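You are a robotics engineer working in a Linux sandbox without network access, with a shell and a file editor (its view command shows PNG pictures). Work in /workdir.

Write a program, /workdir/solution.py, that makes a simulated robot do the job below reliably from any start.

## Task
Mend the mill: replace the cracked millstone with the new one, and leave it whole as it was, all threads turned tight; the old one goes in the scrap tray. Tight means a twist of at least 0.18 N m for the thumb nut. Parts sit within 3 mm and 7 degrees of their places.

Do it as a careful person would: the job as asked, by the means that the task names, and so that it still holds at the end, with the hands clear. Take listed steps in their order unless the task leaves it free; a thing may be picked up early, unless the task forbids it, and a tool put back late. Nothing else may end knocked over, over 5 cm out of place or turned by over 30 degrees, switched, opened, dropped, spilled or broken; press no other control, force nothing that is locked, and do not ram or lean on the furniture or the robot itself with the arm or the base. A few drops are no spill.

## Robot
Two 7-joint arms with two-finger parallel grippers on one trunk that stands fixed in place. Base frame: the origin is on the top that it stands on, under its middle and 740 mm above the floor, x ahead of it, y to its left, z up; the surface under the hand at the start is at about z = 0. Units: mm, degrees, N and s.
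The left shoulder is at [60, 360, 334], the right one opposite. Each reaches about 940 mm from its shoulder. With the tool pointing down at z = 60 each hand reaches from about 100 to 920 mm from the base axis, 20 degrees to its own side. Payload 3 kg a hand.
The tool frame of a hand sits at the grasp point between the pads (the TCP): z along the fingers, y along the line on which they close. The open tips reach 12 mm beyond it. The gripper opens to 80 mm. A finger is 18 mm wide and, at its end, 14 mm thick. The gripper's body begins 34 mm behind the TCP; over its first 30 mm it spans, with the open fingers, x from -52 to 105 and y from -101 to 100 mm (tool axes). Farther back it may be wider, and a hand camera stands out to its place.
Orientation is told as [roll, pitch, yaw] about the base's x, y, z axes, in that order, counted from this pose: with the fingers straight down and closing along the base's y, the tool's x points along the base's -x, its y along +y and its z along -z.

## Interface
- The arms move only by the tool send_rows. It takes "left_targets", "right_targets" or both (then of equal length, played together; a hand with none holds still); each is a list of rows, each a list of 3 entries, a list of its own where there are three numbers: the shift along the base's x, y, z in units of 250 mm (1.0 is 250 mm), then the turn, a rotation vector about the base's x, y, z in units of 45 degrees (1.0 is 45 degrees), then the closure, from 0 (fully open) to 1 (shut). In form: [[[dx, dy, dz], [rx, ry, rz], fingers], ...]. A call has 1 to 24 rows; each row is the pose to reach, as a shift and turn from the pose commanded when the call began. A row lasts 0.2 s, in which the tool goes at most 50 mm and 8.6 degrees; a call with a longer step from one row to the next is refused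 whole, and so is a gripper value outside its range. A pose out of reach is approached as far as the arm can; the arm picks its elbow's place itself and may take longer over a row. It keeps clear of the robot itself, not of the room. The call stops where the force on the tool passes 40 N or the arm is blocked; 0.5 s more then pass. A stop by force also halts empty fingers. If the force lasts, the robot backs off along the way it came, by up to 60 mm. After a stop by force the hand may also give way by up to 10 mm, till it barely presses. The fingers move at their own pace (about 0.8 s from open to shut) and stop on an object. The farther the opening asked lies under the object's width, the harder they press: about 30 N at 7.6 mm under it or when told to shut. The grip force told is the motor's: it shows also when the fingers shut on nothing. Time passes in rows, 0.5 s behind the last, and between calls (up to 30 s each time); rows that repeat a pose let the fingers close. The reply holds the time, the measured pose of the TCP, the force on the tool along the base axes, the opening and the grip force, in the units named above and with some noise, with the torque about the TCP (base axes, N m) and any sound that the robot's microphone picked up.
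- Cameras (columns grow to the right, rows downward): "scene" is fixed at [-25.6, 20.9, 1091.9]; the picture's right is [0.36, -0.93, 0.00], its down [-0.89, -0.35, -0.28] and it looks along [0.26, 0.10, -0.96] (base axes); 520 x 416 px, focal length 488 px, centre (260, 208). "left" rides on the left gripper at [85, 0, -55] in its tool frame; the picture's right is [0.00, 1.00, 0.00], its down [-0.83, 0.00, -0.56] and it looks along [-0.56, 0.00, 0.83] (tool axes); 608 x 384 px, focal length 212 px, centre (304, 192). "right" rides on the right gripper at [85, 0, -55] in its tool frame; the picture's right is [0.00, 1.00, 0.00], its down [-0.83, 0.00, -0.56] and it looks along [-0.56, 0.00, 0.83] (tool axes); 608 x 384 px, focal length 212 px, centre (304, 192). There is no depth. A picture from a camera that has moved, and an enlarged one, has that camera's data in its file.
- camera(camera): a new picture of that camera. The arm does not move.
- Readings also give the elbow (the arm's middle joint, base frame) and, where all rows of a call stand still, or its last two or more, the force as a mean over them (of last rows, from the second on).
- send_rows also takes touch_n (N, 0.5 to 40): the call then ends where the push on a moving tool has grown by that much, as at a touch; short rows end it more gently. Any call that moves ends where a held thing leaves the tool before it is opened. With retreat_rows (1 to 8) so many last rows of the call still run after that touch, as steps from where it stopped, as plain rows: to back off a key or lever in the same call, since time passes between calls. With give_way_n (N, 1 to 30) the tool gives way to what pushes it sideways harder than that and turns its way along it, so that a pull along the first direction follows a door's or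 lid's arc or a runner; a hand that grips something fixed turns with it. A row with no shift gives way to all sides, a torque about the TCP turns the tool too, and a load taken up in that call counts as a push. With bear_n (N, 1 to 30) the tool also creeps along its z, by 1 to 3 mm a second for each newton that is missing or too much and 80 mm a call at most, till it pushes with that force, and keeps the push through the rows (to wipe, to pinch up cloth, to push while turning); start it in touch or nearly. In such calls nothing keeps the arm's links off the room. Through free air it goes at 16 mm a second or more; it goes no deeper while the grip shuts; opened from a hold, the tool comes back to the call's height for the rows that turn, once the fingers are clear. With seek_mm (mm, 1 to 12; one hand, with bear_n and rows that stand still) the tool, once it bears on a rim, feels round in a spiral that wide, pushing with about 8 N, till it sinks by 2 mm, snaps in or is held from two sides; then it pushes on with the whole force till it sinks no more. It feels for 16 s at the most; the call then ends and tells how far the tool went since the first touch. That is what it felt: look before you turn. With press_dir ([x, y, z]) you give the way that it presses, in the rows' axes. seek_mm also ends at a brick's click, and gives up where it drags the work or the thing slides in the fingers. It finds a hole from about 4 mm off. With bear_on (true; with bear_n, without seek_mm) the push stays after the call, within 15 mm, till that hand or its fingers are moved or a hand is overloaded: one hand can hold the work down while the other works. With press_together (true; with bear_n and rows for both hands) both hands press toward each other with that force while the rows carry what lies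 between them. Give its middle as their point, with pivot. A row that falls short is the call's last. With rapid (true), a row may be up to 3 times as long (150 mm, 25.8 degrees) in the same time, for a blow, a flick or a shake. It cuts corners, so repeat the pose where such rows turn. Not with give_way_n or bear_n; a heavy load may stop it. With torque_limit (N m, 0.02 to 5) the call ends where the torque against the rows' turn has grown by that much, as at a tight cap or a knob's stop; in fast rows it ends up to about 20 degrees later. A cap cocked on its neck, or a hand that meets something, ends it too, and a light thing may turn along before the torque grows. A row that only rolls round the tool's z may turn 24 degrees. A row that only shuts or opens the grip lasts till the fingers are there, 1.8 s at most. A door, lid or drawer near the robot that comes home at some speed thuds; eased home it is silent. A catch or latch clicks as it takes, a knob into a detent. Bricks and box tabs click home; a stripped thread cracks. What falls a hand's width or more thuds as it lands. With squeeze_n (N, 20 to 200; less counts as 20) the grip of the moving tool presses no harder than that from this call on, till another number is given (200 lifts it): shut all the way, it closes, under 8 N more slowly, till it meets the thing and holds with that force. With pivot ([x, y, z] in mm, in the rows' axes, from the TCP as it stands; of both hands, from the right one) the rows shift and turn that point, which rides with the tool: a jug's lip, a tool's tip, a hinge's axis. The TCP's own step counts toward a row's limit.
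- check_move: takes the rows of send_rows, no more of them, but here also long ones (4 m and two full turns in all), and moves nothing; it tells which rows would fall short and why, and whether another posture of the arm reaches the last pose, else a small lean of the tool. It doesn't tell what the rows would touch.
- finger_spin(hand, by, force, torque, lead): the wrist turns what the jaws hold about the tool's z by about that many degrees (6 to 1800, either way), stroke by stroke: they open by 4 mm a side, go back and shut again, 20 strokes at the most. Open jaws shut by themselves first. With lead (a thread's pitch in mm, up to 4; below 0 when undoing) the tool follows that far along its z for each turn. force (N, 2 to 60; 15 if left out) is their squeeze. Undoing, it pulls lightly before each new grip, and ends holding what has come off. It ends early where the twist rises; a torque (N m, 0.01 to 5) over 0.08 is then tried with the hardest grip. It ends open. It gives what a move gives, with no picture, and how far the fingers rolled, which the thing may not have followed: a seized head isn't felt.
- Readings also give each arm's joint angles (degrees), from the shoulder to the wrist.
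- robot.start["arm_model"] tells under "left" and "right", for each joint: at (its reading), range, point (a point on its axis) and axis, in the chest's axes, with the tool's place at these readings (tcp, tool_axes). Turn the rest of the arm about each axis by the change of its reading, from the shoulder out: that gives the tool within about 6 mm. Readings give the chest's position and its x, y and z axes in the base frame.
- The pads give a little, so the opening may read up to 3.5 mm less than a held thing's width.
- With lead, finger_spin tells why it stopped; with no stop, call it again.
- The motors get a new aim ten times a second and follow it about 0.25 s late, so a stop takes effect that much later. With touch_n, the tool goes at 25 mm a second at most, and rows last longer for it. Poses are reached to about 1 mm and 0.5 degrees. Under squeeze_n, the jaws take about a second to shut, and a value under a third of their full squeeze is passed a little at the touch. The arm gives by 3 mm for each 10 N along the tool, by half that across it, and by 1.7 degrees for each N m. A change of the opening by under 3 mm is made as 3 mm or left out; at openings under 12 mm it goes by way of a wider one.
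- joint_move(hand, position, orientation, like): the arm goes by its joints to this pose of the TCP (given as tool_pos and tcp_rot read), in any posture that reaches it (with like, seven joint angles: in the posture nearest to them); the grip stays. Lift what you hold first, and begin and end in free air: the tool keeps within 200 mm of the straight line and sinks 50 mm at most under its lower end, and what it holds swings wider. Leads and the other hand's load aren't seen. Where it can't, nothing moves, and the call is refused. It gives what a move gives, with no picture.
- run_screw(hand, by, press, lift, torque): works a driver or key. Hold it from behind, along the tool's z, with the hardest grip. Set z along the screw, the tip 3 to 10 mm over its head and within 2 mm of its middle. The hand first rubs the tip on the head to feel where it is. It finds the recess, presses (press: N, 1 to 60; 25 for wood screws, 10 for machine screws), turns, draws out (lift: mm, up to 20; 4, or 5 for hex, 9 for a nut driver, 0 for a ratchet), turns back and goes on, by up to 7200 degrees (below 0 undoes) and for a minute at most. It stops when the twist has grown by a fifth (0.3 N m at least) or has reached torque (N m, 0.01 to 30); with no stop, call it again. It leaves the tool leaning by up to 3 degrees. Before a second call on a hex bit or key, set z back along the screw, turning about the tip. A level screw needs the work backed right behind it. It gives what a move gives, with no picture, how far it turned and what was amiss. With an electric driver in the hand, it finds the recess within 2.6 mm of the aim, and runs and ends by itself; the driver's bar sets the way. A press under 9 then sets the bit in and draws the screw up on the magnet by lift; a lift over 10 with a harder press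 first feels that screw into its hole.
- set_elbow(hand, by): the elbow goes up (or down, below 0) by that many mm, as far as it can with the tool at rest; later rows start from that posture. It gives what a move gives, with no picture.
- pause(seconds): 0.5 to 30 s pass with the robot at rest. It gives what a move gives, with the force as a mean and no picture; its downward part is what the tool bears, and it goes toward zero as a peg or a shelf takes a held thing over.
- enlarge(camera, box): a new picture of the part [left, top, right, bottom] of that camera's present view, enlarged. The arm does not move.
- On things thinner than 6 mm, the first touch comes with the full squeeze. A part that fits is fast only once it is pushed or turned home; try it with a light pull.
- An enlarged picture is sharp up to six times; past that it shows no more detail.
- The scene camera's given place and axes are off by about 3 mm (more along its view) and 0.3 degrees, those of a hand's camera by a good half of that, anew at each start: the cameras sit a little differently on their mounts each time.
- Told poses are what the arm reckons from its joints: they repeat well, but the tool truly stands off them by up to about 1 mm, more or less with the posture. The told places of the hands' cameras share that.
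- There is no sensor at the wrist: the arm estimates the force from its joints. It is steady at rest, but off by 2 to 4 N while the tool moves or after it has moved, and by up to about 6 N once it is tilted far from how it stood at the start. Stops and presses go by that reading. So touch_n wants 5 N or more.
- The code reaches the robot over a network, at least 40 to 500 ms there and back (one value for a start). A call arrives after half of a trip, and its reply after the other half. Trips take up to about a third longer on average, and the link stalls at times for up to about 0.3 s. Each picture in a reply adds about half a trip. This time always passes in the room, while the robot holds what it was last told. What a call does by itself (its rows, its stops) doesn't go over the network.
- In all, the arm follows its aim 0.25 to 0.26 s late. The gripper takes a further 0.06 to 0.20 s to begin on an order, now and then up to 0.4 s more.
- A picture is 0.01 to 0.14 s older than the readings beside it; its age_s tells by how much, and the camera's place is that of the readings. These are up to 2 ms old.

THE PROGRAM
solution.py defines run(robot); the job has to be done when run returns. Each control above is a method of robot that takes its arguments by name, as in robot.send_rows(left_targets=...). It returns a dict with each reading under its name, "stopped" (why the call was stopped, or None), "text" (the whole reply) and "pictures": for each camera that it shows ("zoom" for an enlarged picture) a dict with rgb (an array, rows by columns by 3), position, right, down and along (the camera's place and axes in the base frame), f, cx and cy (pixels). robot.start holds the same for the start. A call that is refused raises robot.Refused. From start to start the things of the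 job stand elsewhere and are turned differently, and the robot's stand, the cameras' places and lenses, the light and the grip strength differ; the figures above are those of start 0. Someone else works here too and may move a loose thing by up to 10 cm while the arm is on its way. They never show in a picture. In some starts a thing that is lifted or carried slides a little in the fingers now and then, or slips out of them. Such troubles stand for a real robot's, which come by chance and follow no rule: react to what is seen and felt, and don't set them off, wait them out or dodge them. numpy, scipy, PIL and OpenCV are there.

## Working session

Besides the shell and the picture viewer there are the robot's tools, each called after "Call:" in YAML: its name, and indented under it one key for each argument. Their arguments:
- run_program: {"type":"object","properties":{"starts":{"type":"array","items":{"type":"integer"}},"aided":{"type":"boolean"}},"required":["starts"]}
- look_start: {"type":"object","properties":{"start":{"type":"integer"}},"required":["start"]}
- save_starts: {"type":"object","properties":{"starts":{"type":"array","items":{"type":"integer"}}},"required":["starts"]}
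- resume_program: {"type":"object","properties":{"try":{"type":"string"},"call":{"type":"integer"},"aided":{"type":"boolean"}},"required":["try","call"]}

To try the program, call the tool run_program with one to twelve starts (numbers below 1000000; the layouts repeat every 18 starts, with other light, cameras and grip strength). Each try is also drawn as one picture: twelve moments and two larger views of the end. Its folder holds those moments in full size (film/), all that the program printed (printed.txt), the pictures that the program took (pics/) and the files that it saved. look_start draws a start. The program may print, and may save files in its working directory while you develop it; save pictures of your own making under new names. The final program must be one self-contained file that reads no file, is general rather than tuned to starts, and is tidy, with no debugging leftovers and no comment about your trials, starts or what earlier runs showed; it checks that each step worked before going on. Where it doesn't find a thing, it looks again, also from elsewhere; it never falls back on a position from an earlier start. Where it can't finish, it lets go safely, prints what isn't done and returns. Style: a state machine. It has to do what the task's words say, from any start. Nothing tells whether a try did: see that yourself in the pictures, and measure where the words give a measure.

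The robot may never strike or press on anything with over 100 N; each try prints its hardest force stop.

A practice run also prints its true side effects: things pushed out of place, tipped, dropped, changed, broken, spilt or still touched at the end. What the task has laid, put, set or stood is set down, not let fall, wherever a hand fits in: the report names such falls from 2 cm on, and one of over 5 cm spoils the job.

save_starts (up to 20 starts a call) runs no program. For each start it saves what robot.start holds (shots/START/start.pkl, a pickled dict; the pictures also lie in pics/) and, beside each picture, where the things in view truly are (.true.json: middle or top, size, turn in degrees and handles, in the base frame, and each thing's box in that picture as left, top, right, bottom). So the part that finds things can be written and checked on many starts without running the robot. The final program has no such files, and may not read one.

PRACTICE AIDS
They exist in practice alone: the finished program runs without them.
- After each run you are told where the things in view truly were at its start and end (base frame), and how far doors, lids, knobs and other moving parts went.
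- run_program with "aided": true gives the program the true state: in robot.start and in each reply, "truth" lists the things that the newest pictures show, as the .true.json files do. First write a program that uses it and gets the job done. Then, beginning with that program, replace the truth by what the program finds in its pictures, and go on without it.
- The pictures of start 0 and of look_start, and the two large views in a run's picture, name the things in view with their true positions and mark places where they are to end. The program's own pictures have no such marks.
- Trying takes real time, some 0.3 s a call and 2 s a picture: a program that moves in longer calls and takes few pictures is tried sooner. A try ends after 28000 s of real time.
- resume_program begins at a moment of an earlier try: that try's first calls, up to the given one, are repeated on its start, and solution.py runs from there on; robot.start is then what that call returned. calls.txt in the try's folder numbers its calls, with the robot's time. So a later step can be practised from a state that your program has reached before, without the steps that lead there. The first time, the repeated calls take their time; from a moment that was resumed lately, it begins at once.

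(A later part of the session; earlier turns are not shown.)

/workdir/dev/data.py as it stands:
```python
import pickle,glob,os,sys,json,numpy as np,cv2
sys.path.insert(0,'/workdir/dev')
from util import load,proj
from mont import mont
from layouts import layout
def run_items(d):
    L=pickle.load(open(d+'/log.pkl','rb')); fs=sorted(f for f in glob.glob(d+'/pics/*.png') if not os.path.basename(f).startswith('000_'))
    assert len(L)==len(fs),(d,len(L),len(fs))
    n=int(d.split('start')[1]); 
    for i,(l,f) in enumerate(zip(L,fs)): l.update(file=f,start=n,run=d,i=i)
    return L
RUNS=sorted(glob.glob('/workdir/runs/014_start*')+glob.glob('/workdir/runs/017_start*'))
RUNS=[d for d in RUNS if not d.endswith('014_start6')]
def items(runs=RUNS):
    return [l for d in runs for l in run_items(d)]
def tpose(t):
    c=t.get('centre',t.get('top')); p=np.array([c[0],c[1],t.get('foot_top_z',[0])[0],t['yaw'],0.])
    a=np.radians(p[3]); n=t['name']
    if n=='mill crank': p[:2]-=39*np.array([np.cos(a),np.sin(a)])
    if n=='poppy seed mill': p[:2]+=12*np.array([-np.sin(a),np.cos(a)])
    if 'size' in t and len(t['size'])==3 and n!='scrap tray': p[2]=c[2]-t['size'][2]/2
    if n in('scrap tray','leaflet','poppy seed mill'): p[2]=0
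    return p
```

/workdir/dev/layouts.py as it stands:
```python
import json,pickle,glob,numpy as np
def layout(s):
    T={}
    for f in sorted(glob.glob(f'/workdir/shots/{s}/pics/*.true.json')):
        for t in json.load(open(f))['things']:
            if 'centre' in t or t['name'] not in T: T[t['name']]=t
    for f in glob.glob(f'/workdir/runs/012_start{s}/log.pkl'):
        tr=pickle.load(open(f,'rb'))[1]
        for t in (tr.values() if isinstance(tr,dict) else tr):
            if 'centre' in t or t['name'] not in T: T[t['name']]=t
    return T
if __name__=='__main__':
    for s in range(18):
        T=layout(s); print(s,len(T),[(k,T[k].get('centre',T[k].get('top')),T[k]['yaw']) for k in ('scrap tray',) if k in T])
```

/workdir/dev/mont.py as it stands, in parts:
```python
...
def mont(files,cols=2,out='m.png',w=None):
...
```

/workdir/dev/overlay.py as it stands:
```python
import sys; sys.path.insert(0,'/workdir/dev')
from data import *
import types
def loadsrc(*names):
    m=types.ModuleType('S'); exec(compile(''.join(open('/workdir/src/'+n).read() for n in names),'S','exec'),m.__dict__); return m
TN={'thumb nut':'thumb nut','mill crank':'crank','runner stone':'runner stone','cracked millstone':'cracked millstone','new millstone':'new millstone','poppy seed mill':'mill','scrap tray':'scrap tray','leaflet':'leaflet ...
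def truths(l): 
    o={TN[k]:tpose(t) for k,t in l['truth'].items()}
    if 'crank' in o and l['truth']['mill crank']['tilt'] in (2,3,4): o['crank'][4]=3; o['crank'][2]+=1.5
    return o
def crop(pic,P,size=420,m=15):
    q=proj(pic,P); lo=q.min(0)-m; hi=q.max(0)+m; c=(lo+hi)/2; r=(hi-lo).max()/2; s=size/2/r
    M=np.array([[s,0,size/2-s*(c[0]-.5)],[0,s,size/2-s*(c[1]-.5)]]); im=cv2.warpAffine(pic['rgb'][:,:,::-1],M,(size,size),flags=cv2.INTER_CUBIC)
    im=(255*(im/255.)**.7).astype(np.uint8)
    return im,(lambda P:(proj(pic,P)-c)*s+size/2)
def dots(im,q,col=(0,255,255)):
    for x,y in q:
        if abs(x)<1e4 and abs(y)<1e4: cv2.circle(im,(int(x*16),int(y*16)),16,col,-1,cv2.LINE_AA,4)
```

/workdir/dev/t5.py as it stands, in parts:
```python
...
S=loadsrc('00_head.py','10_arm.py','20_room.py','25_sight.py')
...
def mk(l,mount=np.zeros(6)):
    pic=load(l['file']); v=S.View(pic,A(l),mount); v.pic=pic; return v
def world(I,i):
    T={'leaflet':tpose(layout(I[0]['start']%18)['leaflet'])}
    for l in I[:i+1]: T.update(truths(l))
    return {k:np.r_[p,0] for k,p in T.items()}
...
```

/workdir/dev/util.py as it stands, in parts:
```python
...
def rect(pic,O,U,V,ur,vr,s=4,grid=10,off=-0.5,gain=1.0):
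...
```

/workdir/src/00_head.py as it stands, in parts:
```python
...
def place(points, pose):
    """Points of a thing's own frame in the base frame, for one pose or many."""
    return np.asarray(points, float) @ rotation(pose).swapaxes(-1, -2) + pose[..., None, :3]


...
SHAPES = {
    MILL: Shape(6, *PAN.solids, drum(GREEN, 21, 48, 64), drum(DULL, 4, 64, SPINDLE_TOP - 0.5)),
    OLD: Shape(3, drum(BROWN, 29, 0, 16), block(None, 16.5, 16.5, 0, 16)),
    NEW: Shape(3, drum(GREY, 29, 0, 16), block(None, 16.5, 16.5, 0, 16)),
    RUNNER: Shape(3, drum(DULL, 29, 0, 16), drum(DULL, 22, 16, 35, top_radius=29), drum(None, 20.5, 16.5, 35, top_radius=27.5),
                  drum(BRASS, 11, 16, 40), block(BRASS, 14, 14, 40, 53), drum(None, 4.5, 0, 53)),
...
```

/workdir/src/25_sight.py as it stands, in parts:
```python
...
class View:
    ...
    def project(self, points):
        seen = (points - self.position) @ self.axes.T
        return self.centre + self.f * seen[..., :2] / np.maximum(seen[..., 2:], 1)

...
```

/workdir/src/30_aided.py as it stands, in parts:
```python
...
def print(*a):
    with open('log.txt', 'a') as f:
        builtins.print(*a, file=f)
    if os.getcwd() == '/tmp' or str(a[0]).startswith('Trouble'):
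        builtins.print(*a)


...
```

View /workdir/m.png

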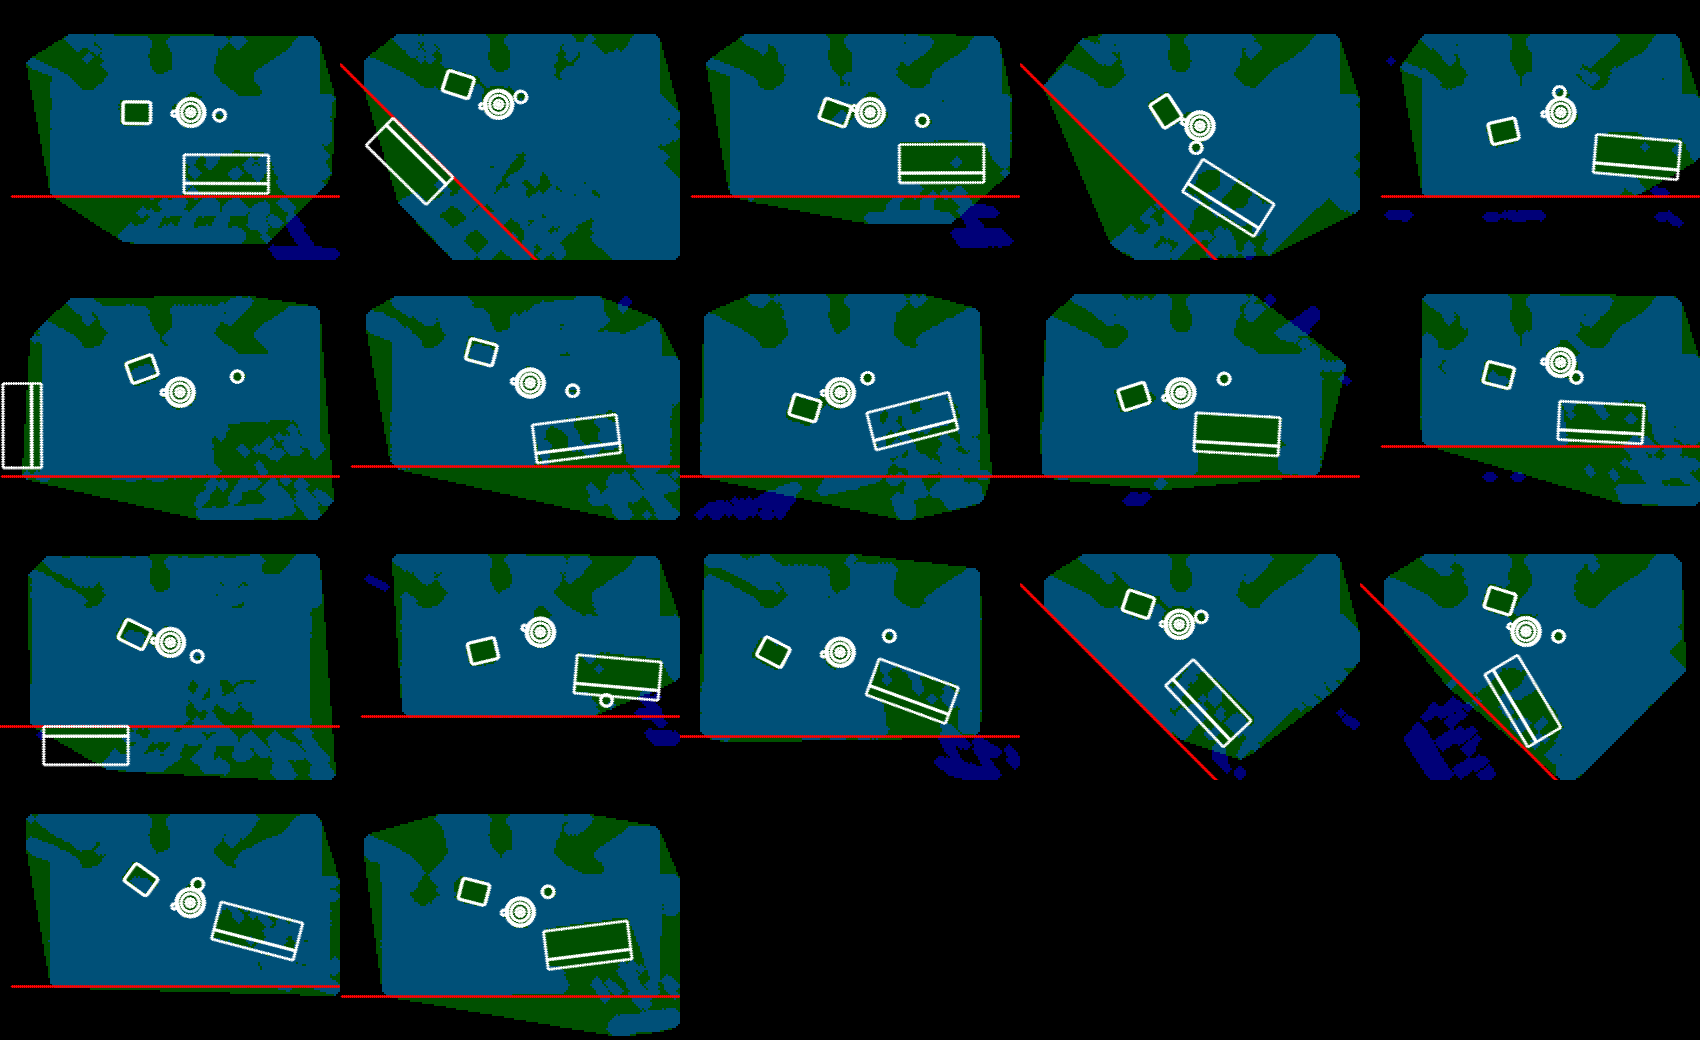

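```bash
cd /workdir; cat dev/mont.py dev/util.py; cat dev/t1.py dev/t2.py; python - <<'E'
import sys; sys.path.insert(0,'dev')
from data import *
for l in run_items('/workdir/runs/017_start18'): print(l['i'],l['tag'],l['pose'].round(),l['held'],os.path.basename(l['file']))
E
```

```text
import sys,cv2,numpy as np
def mont(files,cols=2,out='m.png',w=None):
    ims=[cv2.imread(f) if isinstance(f,str) else f for f in files]
    if w: ims=[cv2.resize(i,(w,int(i.shape[0]*w/i.shape[1])),interpolation=cv2.INTER_AREA if i.shape[1]>w else cv2.INTER_CUBIC) for i in ims]
    H=max(i.shape[0] for i in ims); W=max(i.shape[1] for i in ims)
    rows=(len(ims)+cols-1)//cols
    o=np.zeros((rows*H,cols*W,3),np.uint8)
    for k,i in enumerate(ims):
        o[k//cols*H:k//cols*H+i.shape[0],k%cols*W:k%cols*W+i.shape[1]]=i
    cv2.imwrite(out,o)
if __name__=='__main__':
    mont(sys.argv[2:],int(sys.argv[1]))
import json,cv2,numpy as np,glob,sys
sys.path.insert(0,'/workdir/dev')
from mont import mont
def load(f):
    f=f.replace('.png','').replace('.json','')
    d=json.load(open(f+'.json'))
    d={k:(np.array(v,float) if isinstance(v,list) else v) for k,v in d.items()}
    d['rgb']=cv2.imread(f+'.png')[:,:,::-1].copy()
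    return d
def proj(pic,P):
    d=np.asarray(P,float)-pic['position']; z=d@pic['along']
    return np.stack([pic['cx']+pic['f']*(d@pic['right'])/z, pic['cy']+pic['f']*(d@pic['down'])/z],-1)
def rect(pic,O,U,V,ur,vr,s=4,grid=10,off=-0.5,gain=1.0):
    u=np.arange(ur[0],ur[1],1/s); v=np.arange(vr[1],vr[0],-1/s)
    P=np.array(O,float)+u[None,:,None]*np.array(U,float)+v[:,None,None]*np.array(V,float)
    q=(proj(pic,P)+off).astype(np.float32)
    im=cv2.remap(pic['rgb'][:,:,::-1],q[...,0],q[...,1],cv2.INTER_CUBIC)
    if gain!=1: im=(255*(im/255.)**(1/gain)).astype(np.uint8)
    o=im.copy()
    if grid:
        for a in range(int(np.ceil(ur[0]/grid))*grid,ur[1],grid):
            x=int(round((a-ur[0])*s)); cv2.line(o,(x,0),(x,o.shape[0]),(255,255,0),1)
        for a in range(int(np.ceil(vr[0]/grid))*grid,vr[1],grid):
            y=int(round((vr[1]-a)*s)); cv2.line(o,(0,y),(o.shape[1],y),(255,255,0),1)
        o=cv2.addWeighted(o,.3,im,.7,0)
        st=grid if grid*s>=35 else 2*grid
        for a in range(int(np.ceil(ur[0]/st))*st,ur[1],st): cv2.putText(o,str(a),(int((a-ur[0])*s)-8,10),0,.35,(0,0,255),1)
        for a in range(int(np.ceil(vr[0]/st))*st,vr[1],st): cv2.putText(o,str(a),(0,int((vr[1]-a)*s)+4),0,.35,(0,0,255),1)
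    return o
from fitlib import *
S=loadsrc('00_head.py','25_sight.py')
def fingers(l):
    sp=np.array([(0, side * (l['width'] / 2 + out), z, radius) for side in (-1, 1) for out, z, radius in ((8, -6, 9), (8,3,9),(11, 12, 11), (15, 24, 12),(19,33,11))]+[(0, y, 52, 19) for y in np.linspace(-85, 85, 18)],float)
    sp[:,:3]=sp[:,:3]@l['turned'].T+l['pose'][:3]; return sp
def mkview(l,mount=np.zeros(6)):
    pic=load(l['file']); v=S.View(pic,l['turned'],fingers(l),mount); v.pic=pic; return v
def outline(v,name,pose,T,faces=False):
    sh=S.SHAPES[name]; P,R=(sh.faces,sh.colours) if faces else sh.edges(S.local(v.position,pose)); W=S.place(P,pose)
    ok=v.shows(v.project(W))&v.clear_of_hand(W); P,R,W=P[ok],R[ok],W[ok]
    u=v.position-W; far=S.length(u)[:,None]; X=W[:,None]+(u/far)[:,None]*np.minimum(np.geomspace(1,300,45),far-15)[...,None]
    vis=sh.distance(S.local(X,pose)).min(1)>-0.15
    for k,p in T.items():
        if k!=name: vis&=S.SHAPES[k].distance(S.local(X,p)).min(1)>-0.15
    return P[vis],R[vis]
def calibrate(I,idx=(3,4,5)):
    T=world(I,5); V=[mkview(I[i]) for i in idx]; mill=T['mill']; sight=[]
    for v in V:
        for k in ('mill','runner stone','thumb nut'):
            P,R=outline(v,k,T[k],T); sight.append((v,P+(0,0,round(T[k][2]/2)*2),R))
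    def unpack(x):
        for v in V: v.remount(x[3:])
        return np.array([x[0],x[1],0,x[2],0])
    x=S.snap(sight,np.r_[mill[[0,1,3]],np.zeros(6)],unpack,np.r_[10,10,10,2,2,2,.2,.2,.2],(4,3,2,1.5,1,1))
    return x[:3]-mill[[0,1,3]],x[3:]
if __name__=='__main__':
    import time
    for d in []:
        I=run_items(d); t=time.time(); print(d[-11:],*calibrate(I),round(time.time()-t,1))
    I=run_items('runs/017_start35'); ims=[]; mount=np.zeros(6)
    for i,name in [(3,'mill'),(20,'mill'),(14,'mill'),(23,'scrap tray'),(15,'runner stone'),(17,'runner stone'),(10,'crank'),(5,'crank'),(12,'crank'),(7,'thumb nut'),(28,'new millstone'),(0,'leaflet')]:
        v=mkview(I[i],mount*(i>0)); T=world(I,max(i,2)); pose=T[name]; P,R=outline(v,name,pose,T)
        x=S.snap([(v,P,R)],pose[:4],lambda x:np.append(x,pose[4]),np.array([2,2,2,1.]),(3,2,1,1)); print(name,x-pose[:4])
        W=S.place(P,np.append(x,pose[4])); pic=dict(v.pic,position=v.position,right=v.axes[0],down=v.axes[1],along=v.axes[2])
        im,f=crop(pic,W,480); dots(im,f(W)); ims.append(im)
    mont(ims,4,'m.png')
from t1 import *
import pickle
def cal2(I):
    sight=[];V=[]; mill=world(I,5)['mill']
    for l in I[:26]:
        ks={'find mill':('runner stone','thumb nut'),'find thumb nut':('runner stone','thumb nut'),'find crank':('runner stone',),'find runner stone':('runner stone',),'find cracked millstone':('cracked millstone',)}.get(l['tag'])
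        T=world(I,l['i'])
        if not ks or np.hypot(*(l['pose']-mill)[:2])>10 or l['held']: continue
        v=mkview(l); V.append(v)
        for k in ks:
            z={'runner stone':80,'thumb nut':134,'cracked millstone':64}[k]
            if abs(T[k][2]-z)>1.5: continue
            P,R=outline(v,k,T[k],T); sight.append((v,P+(0,0,z),R))
    def unpack(x):
        for v in V: v.remount(x[3:])
        return np.array([x[0],x[1],0,x[2],0])
    x=S.snap(sight,np.r_[mill[[0,1,3]],np.zeros(6)],unpack,np.r_[10,10,10,2,2,2,.1,.1,.1],(4,3,2,1.5,1,1))
    return unpack(x),x[3:]
if __name__=='__main__':
    C={}
    for d in RUNS:
        I=run_items(d); C[d]=cal2(I); print(d[-11:],C[d][0]-world(I,5)['mill'],C[d][1])
    print(np.mean([c[1] for c in C.values()],0),np.std([c[1] for c in C.values()],0))
    pickle.dump(C,open('/workdir/dev/cal.pkl','wb'))
    ims=[]
    for d in RUNS[5:7]:
        I=run_items(d); mill,mount=C[d]
        for l in I:
            if l['i'] in (3,4) or l['tag']=='find cracked millstone' and l['pose'][2]>190:
                v=mkview(l,mount); pic=dict(v.pic,position=v.position,right=v.axes[0],down=v.axes[1],along=v.axes[2]); a=np.radians(mill[3])
                from util import rect
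                ims.append(rect(pic,[*mill[:2],60],[np.cos(a),np.sin(a),0],[-np.sin(a),np.cos(a),0],(-80,80),(-100,80),4,10,gain=1.5))
    mont(ims[:6],3,'m.png')
0 left [330. 521. 520.  -0.  -0.] None 002_left.png
1 survey [369.  60. 430.   0.  34.] None 008_right.png
2 survey [340.  60. 430.  -0.  -5.] None 011_right.png
3 find mill [360. 100. 215. -23.   0.] None 014_zoom.png
4 find mill [360. 100. 215.  87.  35.] None 018_zoom.png
5 find mill [360. 100. 215. 157.  -0.] None 021_zoom.png
6 find thumb nut [360. 100. 200. 150.  -0.] None 024_zoom.png
7 lifted thumb nut [361. 100. 200. 242.  -0.] thumb nut 080_zoom.png
8 carried thumb nut [446. -47.  86. 177.   0.] thumb nut 084_zoom.png
9 find thumb nut [446. -47.  85. 177.   0.] None 089_zoom.png
10 find crank [359. 100. 200.  90.  -0.] None 093_zoom.png
11 seated crank [360. 100. 135.  90.  -0.] crank 097_zoom.png
12 lifted crank [360. 100. 200.  90.  -0.] crank 099_zoom.png
13 carried crank [165. 142.  79.  27.   0.] crank 103_zoom.png
14 find crank [166. 142.  80.  27.  -0.] None 109_zoom.png
15 find runner stone [360. 100. 222.  -0.  -0.] None 113_zoom.png
16 seated runner stone [360. 100. 134.  -0.  -0.] runner stone 118_zoom.png
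17 lifted runner stone [360. 100. 222.   0.  -0.] runner stone 120_zoom.png
18 carried runner stone [525.  64. 119.  -3.  -0.] runner stone 123_zoom.png
19 find runner stone [526.  64. 118.  -3.  -0.] None 129_zoom.png
20 find cracked millstone [363.  99. 201.  -0.  45.] None 132_zoom.png
21 seated cracked millstone [363.  99.  80.  -0.  45.] cracked millstone 137_zoom.png
22 lifted cracked millstone [363. 100. 200.  -0.  45.] cracked millstone 139_zoom.png
23 find scrap tray [300. -50. 138.  35.  30.] cracked millstone 143_zoom.png
24 find cracked millstone [243. -91. 108.  35.  30.] None 149_zoom.png
25 wide new millstone [285. 385.  82. -36.  45.] None 153_right.png
26 find new millstone [285. 385.  82. -36.  45.] None 154_zoom.png
27 find new millstone [285. 384.  16. -36.  45.] None 157_zoom.png
28 lifted new millstone [284. 384.  82. -36.  45.] new millstone 160_zoom.png
29 carried new millstone [361.  97. 200. -60.  45.] new millstone 164_zoom.png
30 find mill [361.  97. 200. -60.  45.] new millstone 165_zoom.png
31 carried new millstone [361.  98. 200. -57.  45.] new millstone 178_zoom.png
32 find mill [361.  98. 200. -57.  45.] new millstone 179_zoom.png
33 seated new millstone [362.  98.  85. -57.  45.] new millstone 182_zoom.png
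34 find new millstone [361.  97. 200. -57.  45.] None 186_zoom.png
35 wide runner stone [525.  65. 120.  -3.   0.] None 189_right.png
36 find runner stone [525.  65. 120.  -3.   0.] None 190_zoom.png
37 find runner stone [525.  65.  54.  -3.  -0.] None 193_zoom.png
38 lifted runner stone [525.  65. 119.  -3.  -0.] runner stone 196_zoom.png
39 carried runner stone [359. 100. 221.  -0.  -0.] runner stone 200_zoom.png
40 find mill [359. 100. 221.  -0.  -0.] runner stone 201_zoom.png
41 seated runner stone [359. 100. 134.  -0.  -0.] runner stone 204_zoom.png
42 find runner stone [359. 100. 222.  -0.  -0.] None 207_zoom.png
43 wide crank [163. 142.  80.  27.   0.] None 210_right.png
44 find crank [163. 142.  80.  27.   0.] None 211_zoom.png
45 find crank [164. 143.  15.  27.  -0.] None 215_zoom.png
46 lifted crank [163. 142.  79.  27.  -0.] crank 218_zoom.png
47 carried crank [360.  99. 200.  89.   0.] crank 221_zoom.png
48 find mill [360.  99. 200.  89.   0.] crank 222_zoom.png
49 seated crank [360.  99. 135.  89.  -0.] crank 225_zoom.png
50 find crank [360.  99. 200.  89.  -0.] None 230_zoom.png
51 wide thumb nut [445. -46.  86.  93.   0.] None 233_right.png
52 find thumb nut [445. -46.  86.  93.   0.] None 234_zoom.png
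53 find thumb nut [445. -47.  21.  93.   0.] None 237_zoom.png
54 lifted thumb nut [445. -47.  86.  93.   0.] thumb nut 240_zoom.png
55 carried thumb nut [360. 101. 200.  95.   0.] thumb nut 243_zoom.png
56 find mill [360. 101. 200.  95.   0.] thumb nut 245_zoom.png
57 seated thumb nut [360. 101. 162.  94.   0.] thumb nut 248_zoom.png
58 find thumb nut [360. 101. 155. -38.  -0.] None 280_zoom.png
59 find thumb nut [361. 100. 154. 132.  -0.] None 288_zoom.png
60 find thumb nut [360.  99. 215. 132.   0.] None 290_zoom.png
61 end [360. 100. 335. 132.   0.] None 292_right.png
```

```bash
cd /workdir; python - <<'E'
import sys; sys.path.insert(0,'dev')
from data import *
fs=[]
for r in ('014_start11','017_start18','017_start24','017_start26'):
    I=run_items('/workdir/runs/'+r); fs+=[l['file'] for l in I[:3]]
mont(fs,3,'m.png')
for s in range(18):
    T=layout(s); print(s,[(k[:5],np.round(tpose(T[k])[[0,1,3]]).tolist()) for k in ('poppy seed mill','leaflet','scrap tray','new millstone') if k in T])
E
```

```text
0 [('poppy', [360.0, 100.0, -90.0]), ('leafl', [599.0, 467.0, -86.0]), ('scrap', [243.0, -90.0, -70.0]), ('new m', [283.0, 387.0, 24.0])]
1 [('poppy', [260.0, 150.0, -90.0]), ('leafl', [547.0, 327.0, -91.0]), ('scrap', [259.0, -119.0, -90.0]), ('new m', [275.0, 295.0, -44.0])]
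2 [('leafl', [575.0, 378.0, -79.0]), ('scrap', [156.0, -96.0, -104.0]), ('new m', [349.0, 362.0, -109.0])]
3 [('poppy', [325.0, 100.0, -135.0]), ('leafl', [672.0, 251.0, -122.0]), ('scrap', [251.0, -70.0, -147.0]), ('new m', [436.0, 79.0, -119.0])]
4 [('leafl', [492.0, 354.0, -78.0]), ('scrap', [437.0, -177.0, -108.0]), ('new m', [289.0, 137.0, -145.0])]
5 [('poppy', [360.0, 0.0, -90.0]), ('leafl', [570.0, 282.0, -93.0]), ('scrap', [374.0, -234.0, -72.0]), ('new m', [291.0, 219.0, -81.0])]
6 [('poppy', [210.0, 200.0, -90.0]), ('leafl', [498.0, 404.0, -92.0]), ('scrap', [272.0, -111.0, -104.0]), ('new m', [285.0, 279.0, -176.0])]
7 [('leafl', [574.0, 289.0, -93.0]), ('scrap', [268.0, -128.0, -116.0]), ('new m', [381.0, 185.0, -22.0])]
8 [('poppy', [260.0, 200.0, -90.0]), ('leafl', [471.0, 583.0, -95.0]), ('scrap', [353.0, -88.0, -77.0]), ('new m', [158.0, 193.0, 56.0])]
9 [('leafl', [547.0, 363.0, -108.0]), ('new m', [279.0, 247.0, 121.0])]
10 [('poppy', [325.0, 100.0, -135.0]), ('leafl', [726.0, 86.0, -139.0]), ('scrap', [164.0, -135.0, -173.0]), ('new m', [453.0, 109.0, 54.0])]
11 [('poppy', [219.0, -6.0, -135.0]), ('leafl', [605.0, 151.0, -136.0]), ('scrap', [118.0, -210.0, -108.0]), ('new m', [184.0, 103.0, -18.0])]
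12 [('poppy', [310.0, 50.0, -90.0]), ('leafl', [560.0, 278.0, -102.0]), ('scrap', [361.0, -248.0, -99.0]), ('new m', [206.0, 210.0, -46.0])]
13 [('poppy', [254.0, 29.0, -135.0]), ('leafl', [596.0, 25.0, -149.0]), ('scrap', [101.0, -99.0, -107.0]), ('new m', [279.0, 191.0, -56.0])]
14 [('poppy', [260.0, 150.0, -90.0]), ('leafl', [501.0, 503.0, -90.0]), ('scrap', [258.0, -25.0, -109.0]), ('new m', [303.0, 411.0, -108.0])]
15 [('poppy', [310.0, 150.0, -90.0]), ('leafl', [440.0, 484.0, -105.0]), ('scrap', [194.0, -96.0, -127.0]), ('new m', [218.0, 188.0, -90.0])]
16 [('poppy', [310.0, 150.0, -90.0]), ('leafl', [545.0, 448.0, -94.0]), ('scrap', [201.0, -86.0, -92.0]), ('new m', [347.0, 50.0, -95.0])]
17 [('poppy', [360.0, 100.0, -90.0]), ('leafl', [509.0, 436.0, -82.0]), ('new m', [259.0, 240.0, 120.0])]
```

View /workdir/m.png

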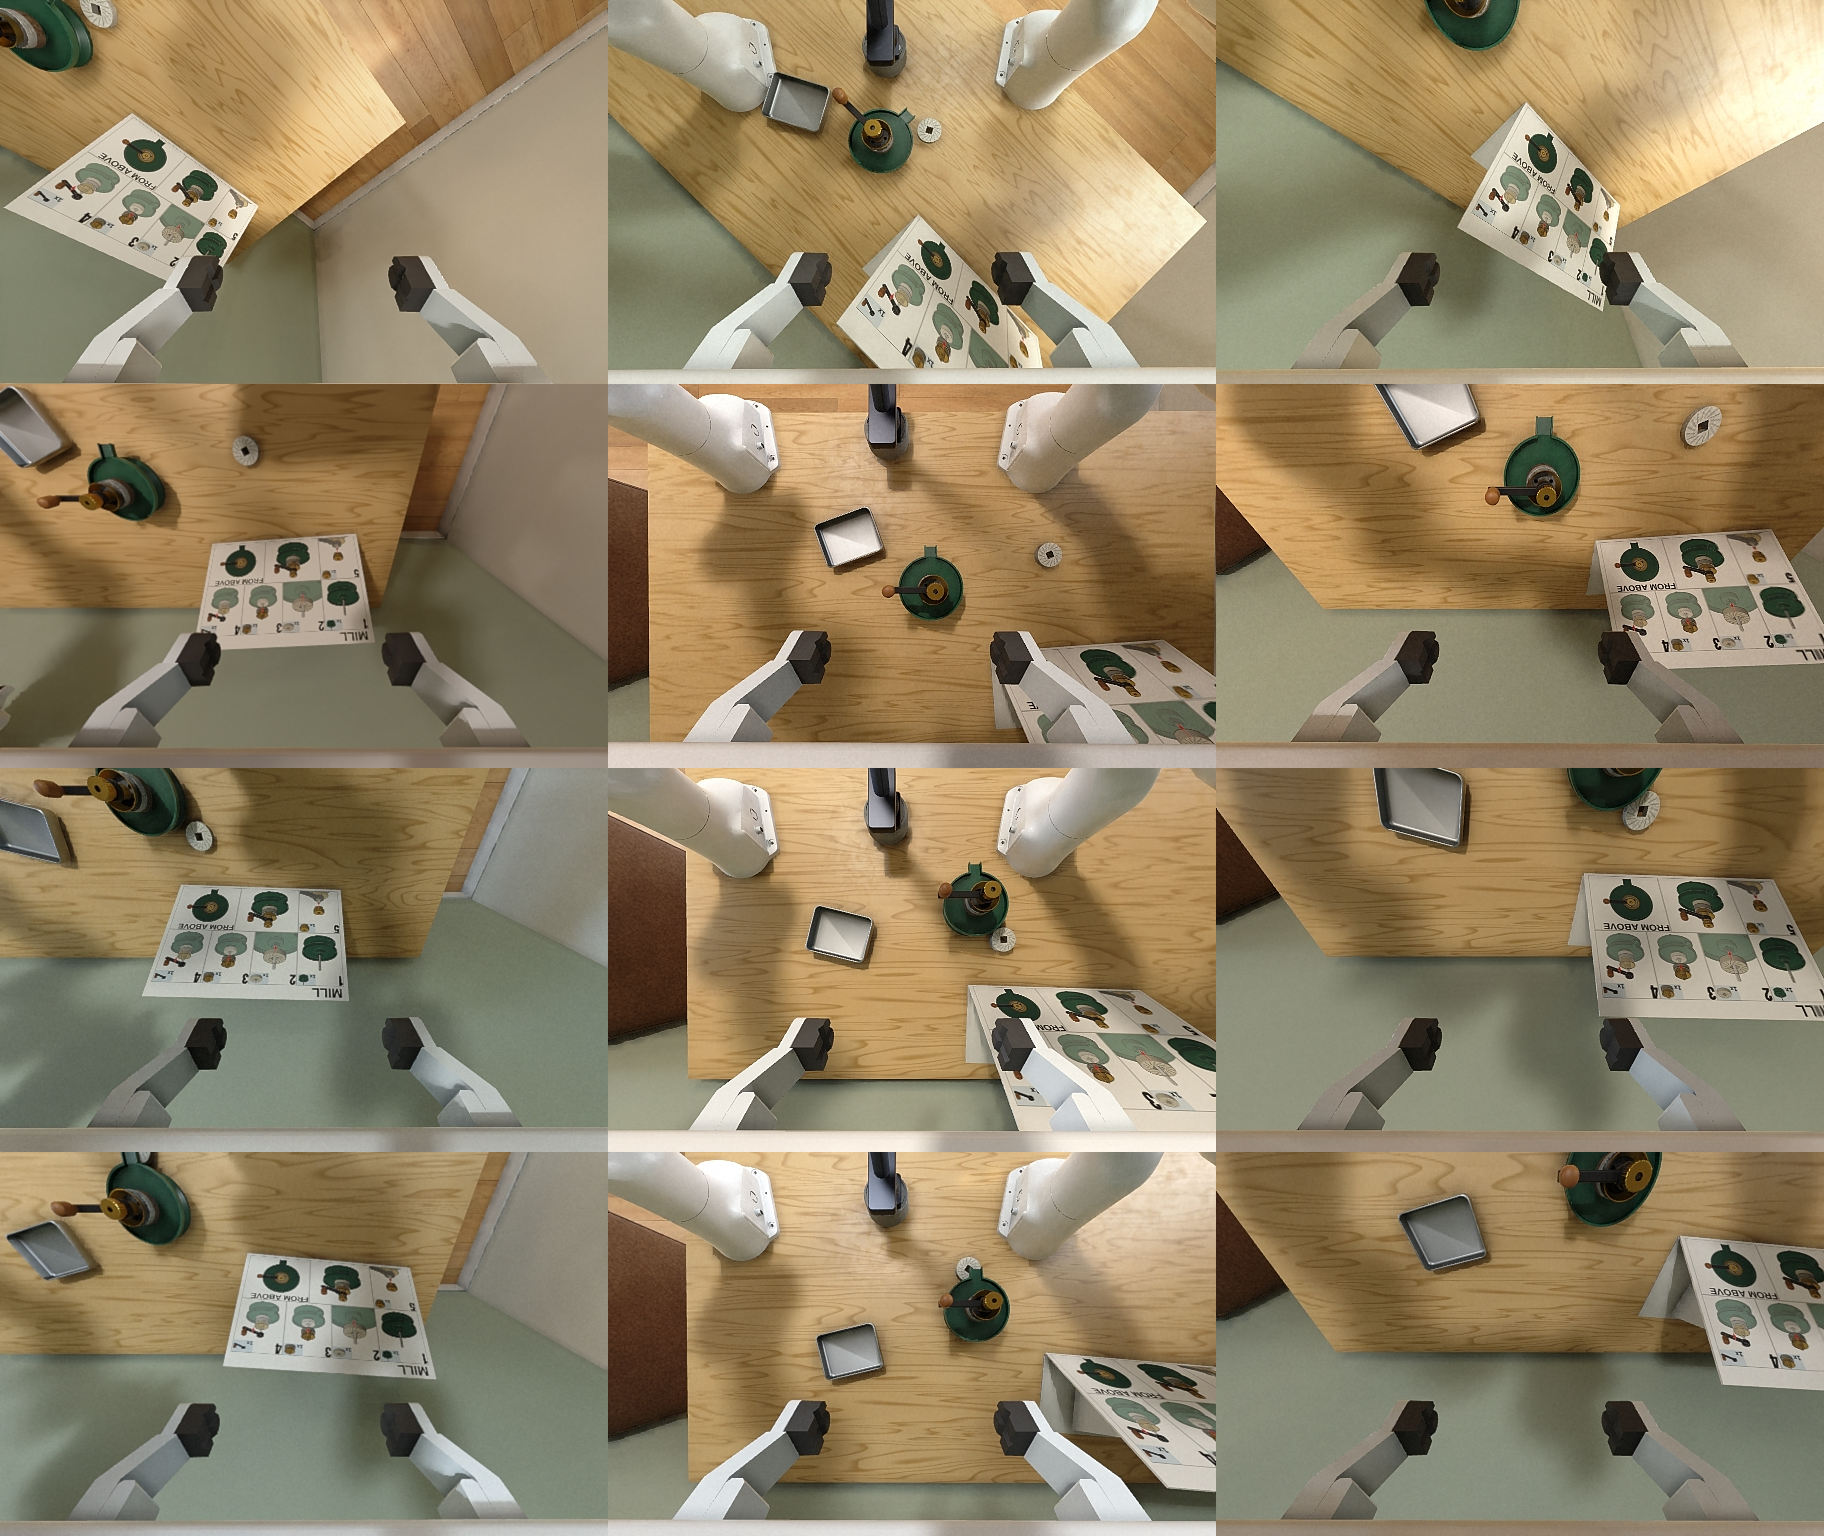

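```bash
cd /workdir; cat > dev/dbg1.py <<'E'
from t5 import *
ims=[]
for r in ('017_start24','017_start26','014_start11'):
    I=run_items('/workdir/runs/'+r); T=world(I,len(I)); T.update(world(I,5)); 
    for l in I[:3]:
        v=mk(l); im=v.pic['rgb'][:,:,::-1].copy()
        p=T['leaflet'].copy()
        dots(im,v.project(S.place(S.SHAPES['leaflet'].rims,p)),(0,0,255))
        p[3]+=180
        dots(im,v.project(S.place(S.SHAPES['leaflet'].rims,p)),(255,0,0))
        ims.append(im)
    print(I[0]['truth'].get('leaflet'))
mont(ims,3,'/workdir/m.png')
E
cd dev; python dbg1.py
```

```text
None
None
None
```

View /workdir/m.png

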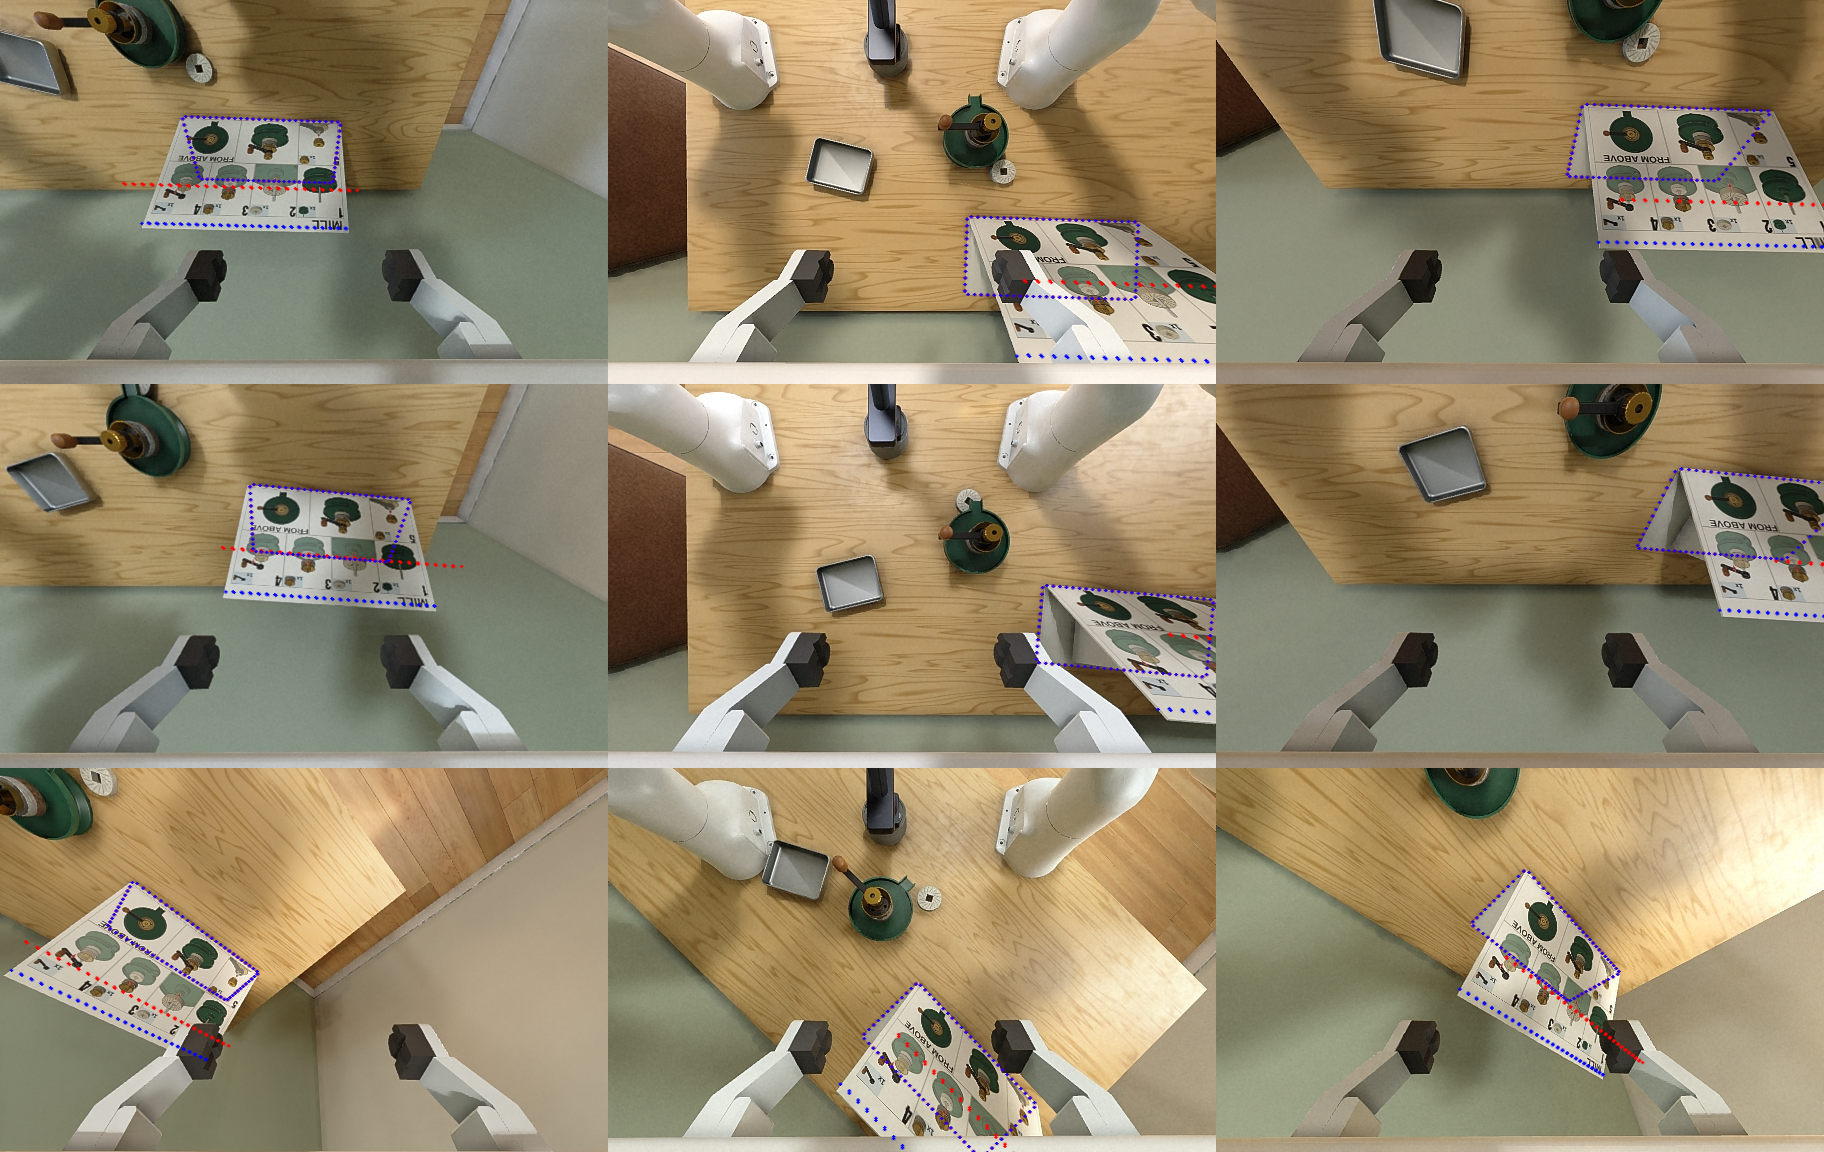

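```bash
cd /workdir; cat > dev/dbg1.py <<'E'
from t5 import *
from util import rect
ims=[]
for r in ('017_start24','017_start26','014_start11','017_start18'):
    I=run_items('/workdir/runs/'+r); T=world(I,len(I)); T.update(world(I,5)); m=T['mill']; a=np.radians(m[3])
    for l in I[:2]:
        v=mk(l)
        ims.append(rect(v.pic,[*m[:2],0],[np.cos(a),np.sin(a),0],[-np.sin(a),np.cos(a),0],(-900,900),(-600,500),.5,100))
mont(ims,2,'/workdir/m.png')
E
cd dev; python dbg1.py
```

```text
(no output)
```

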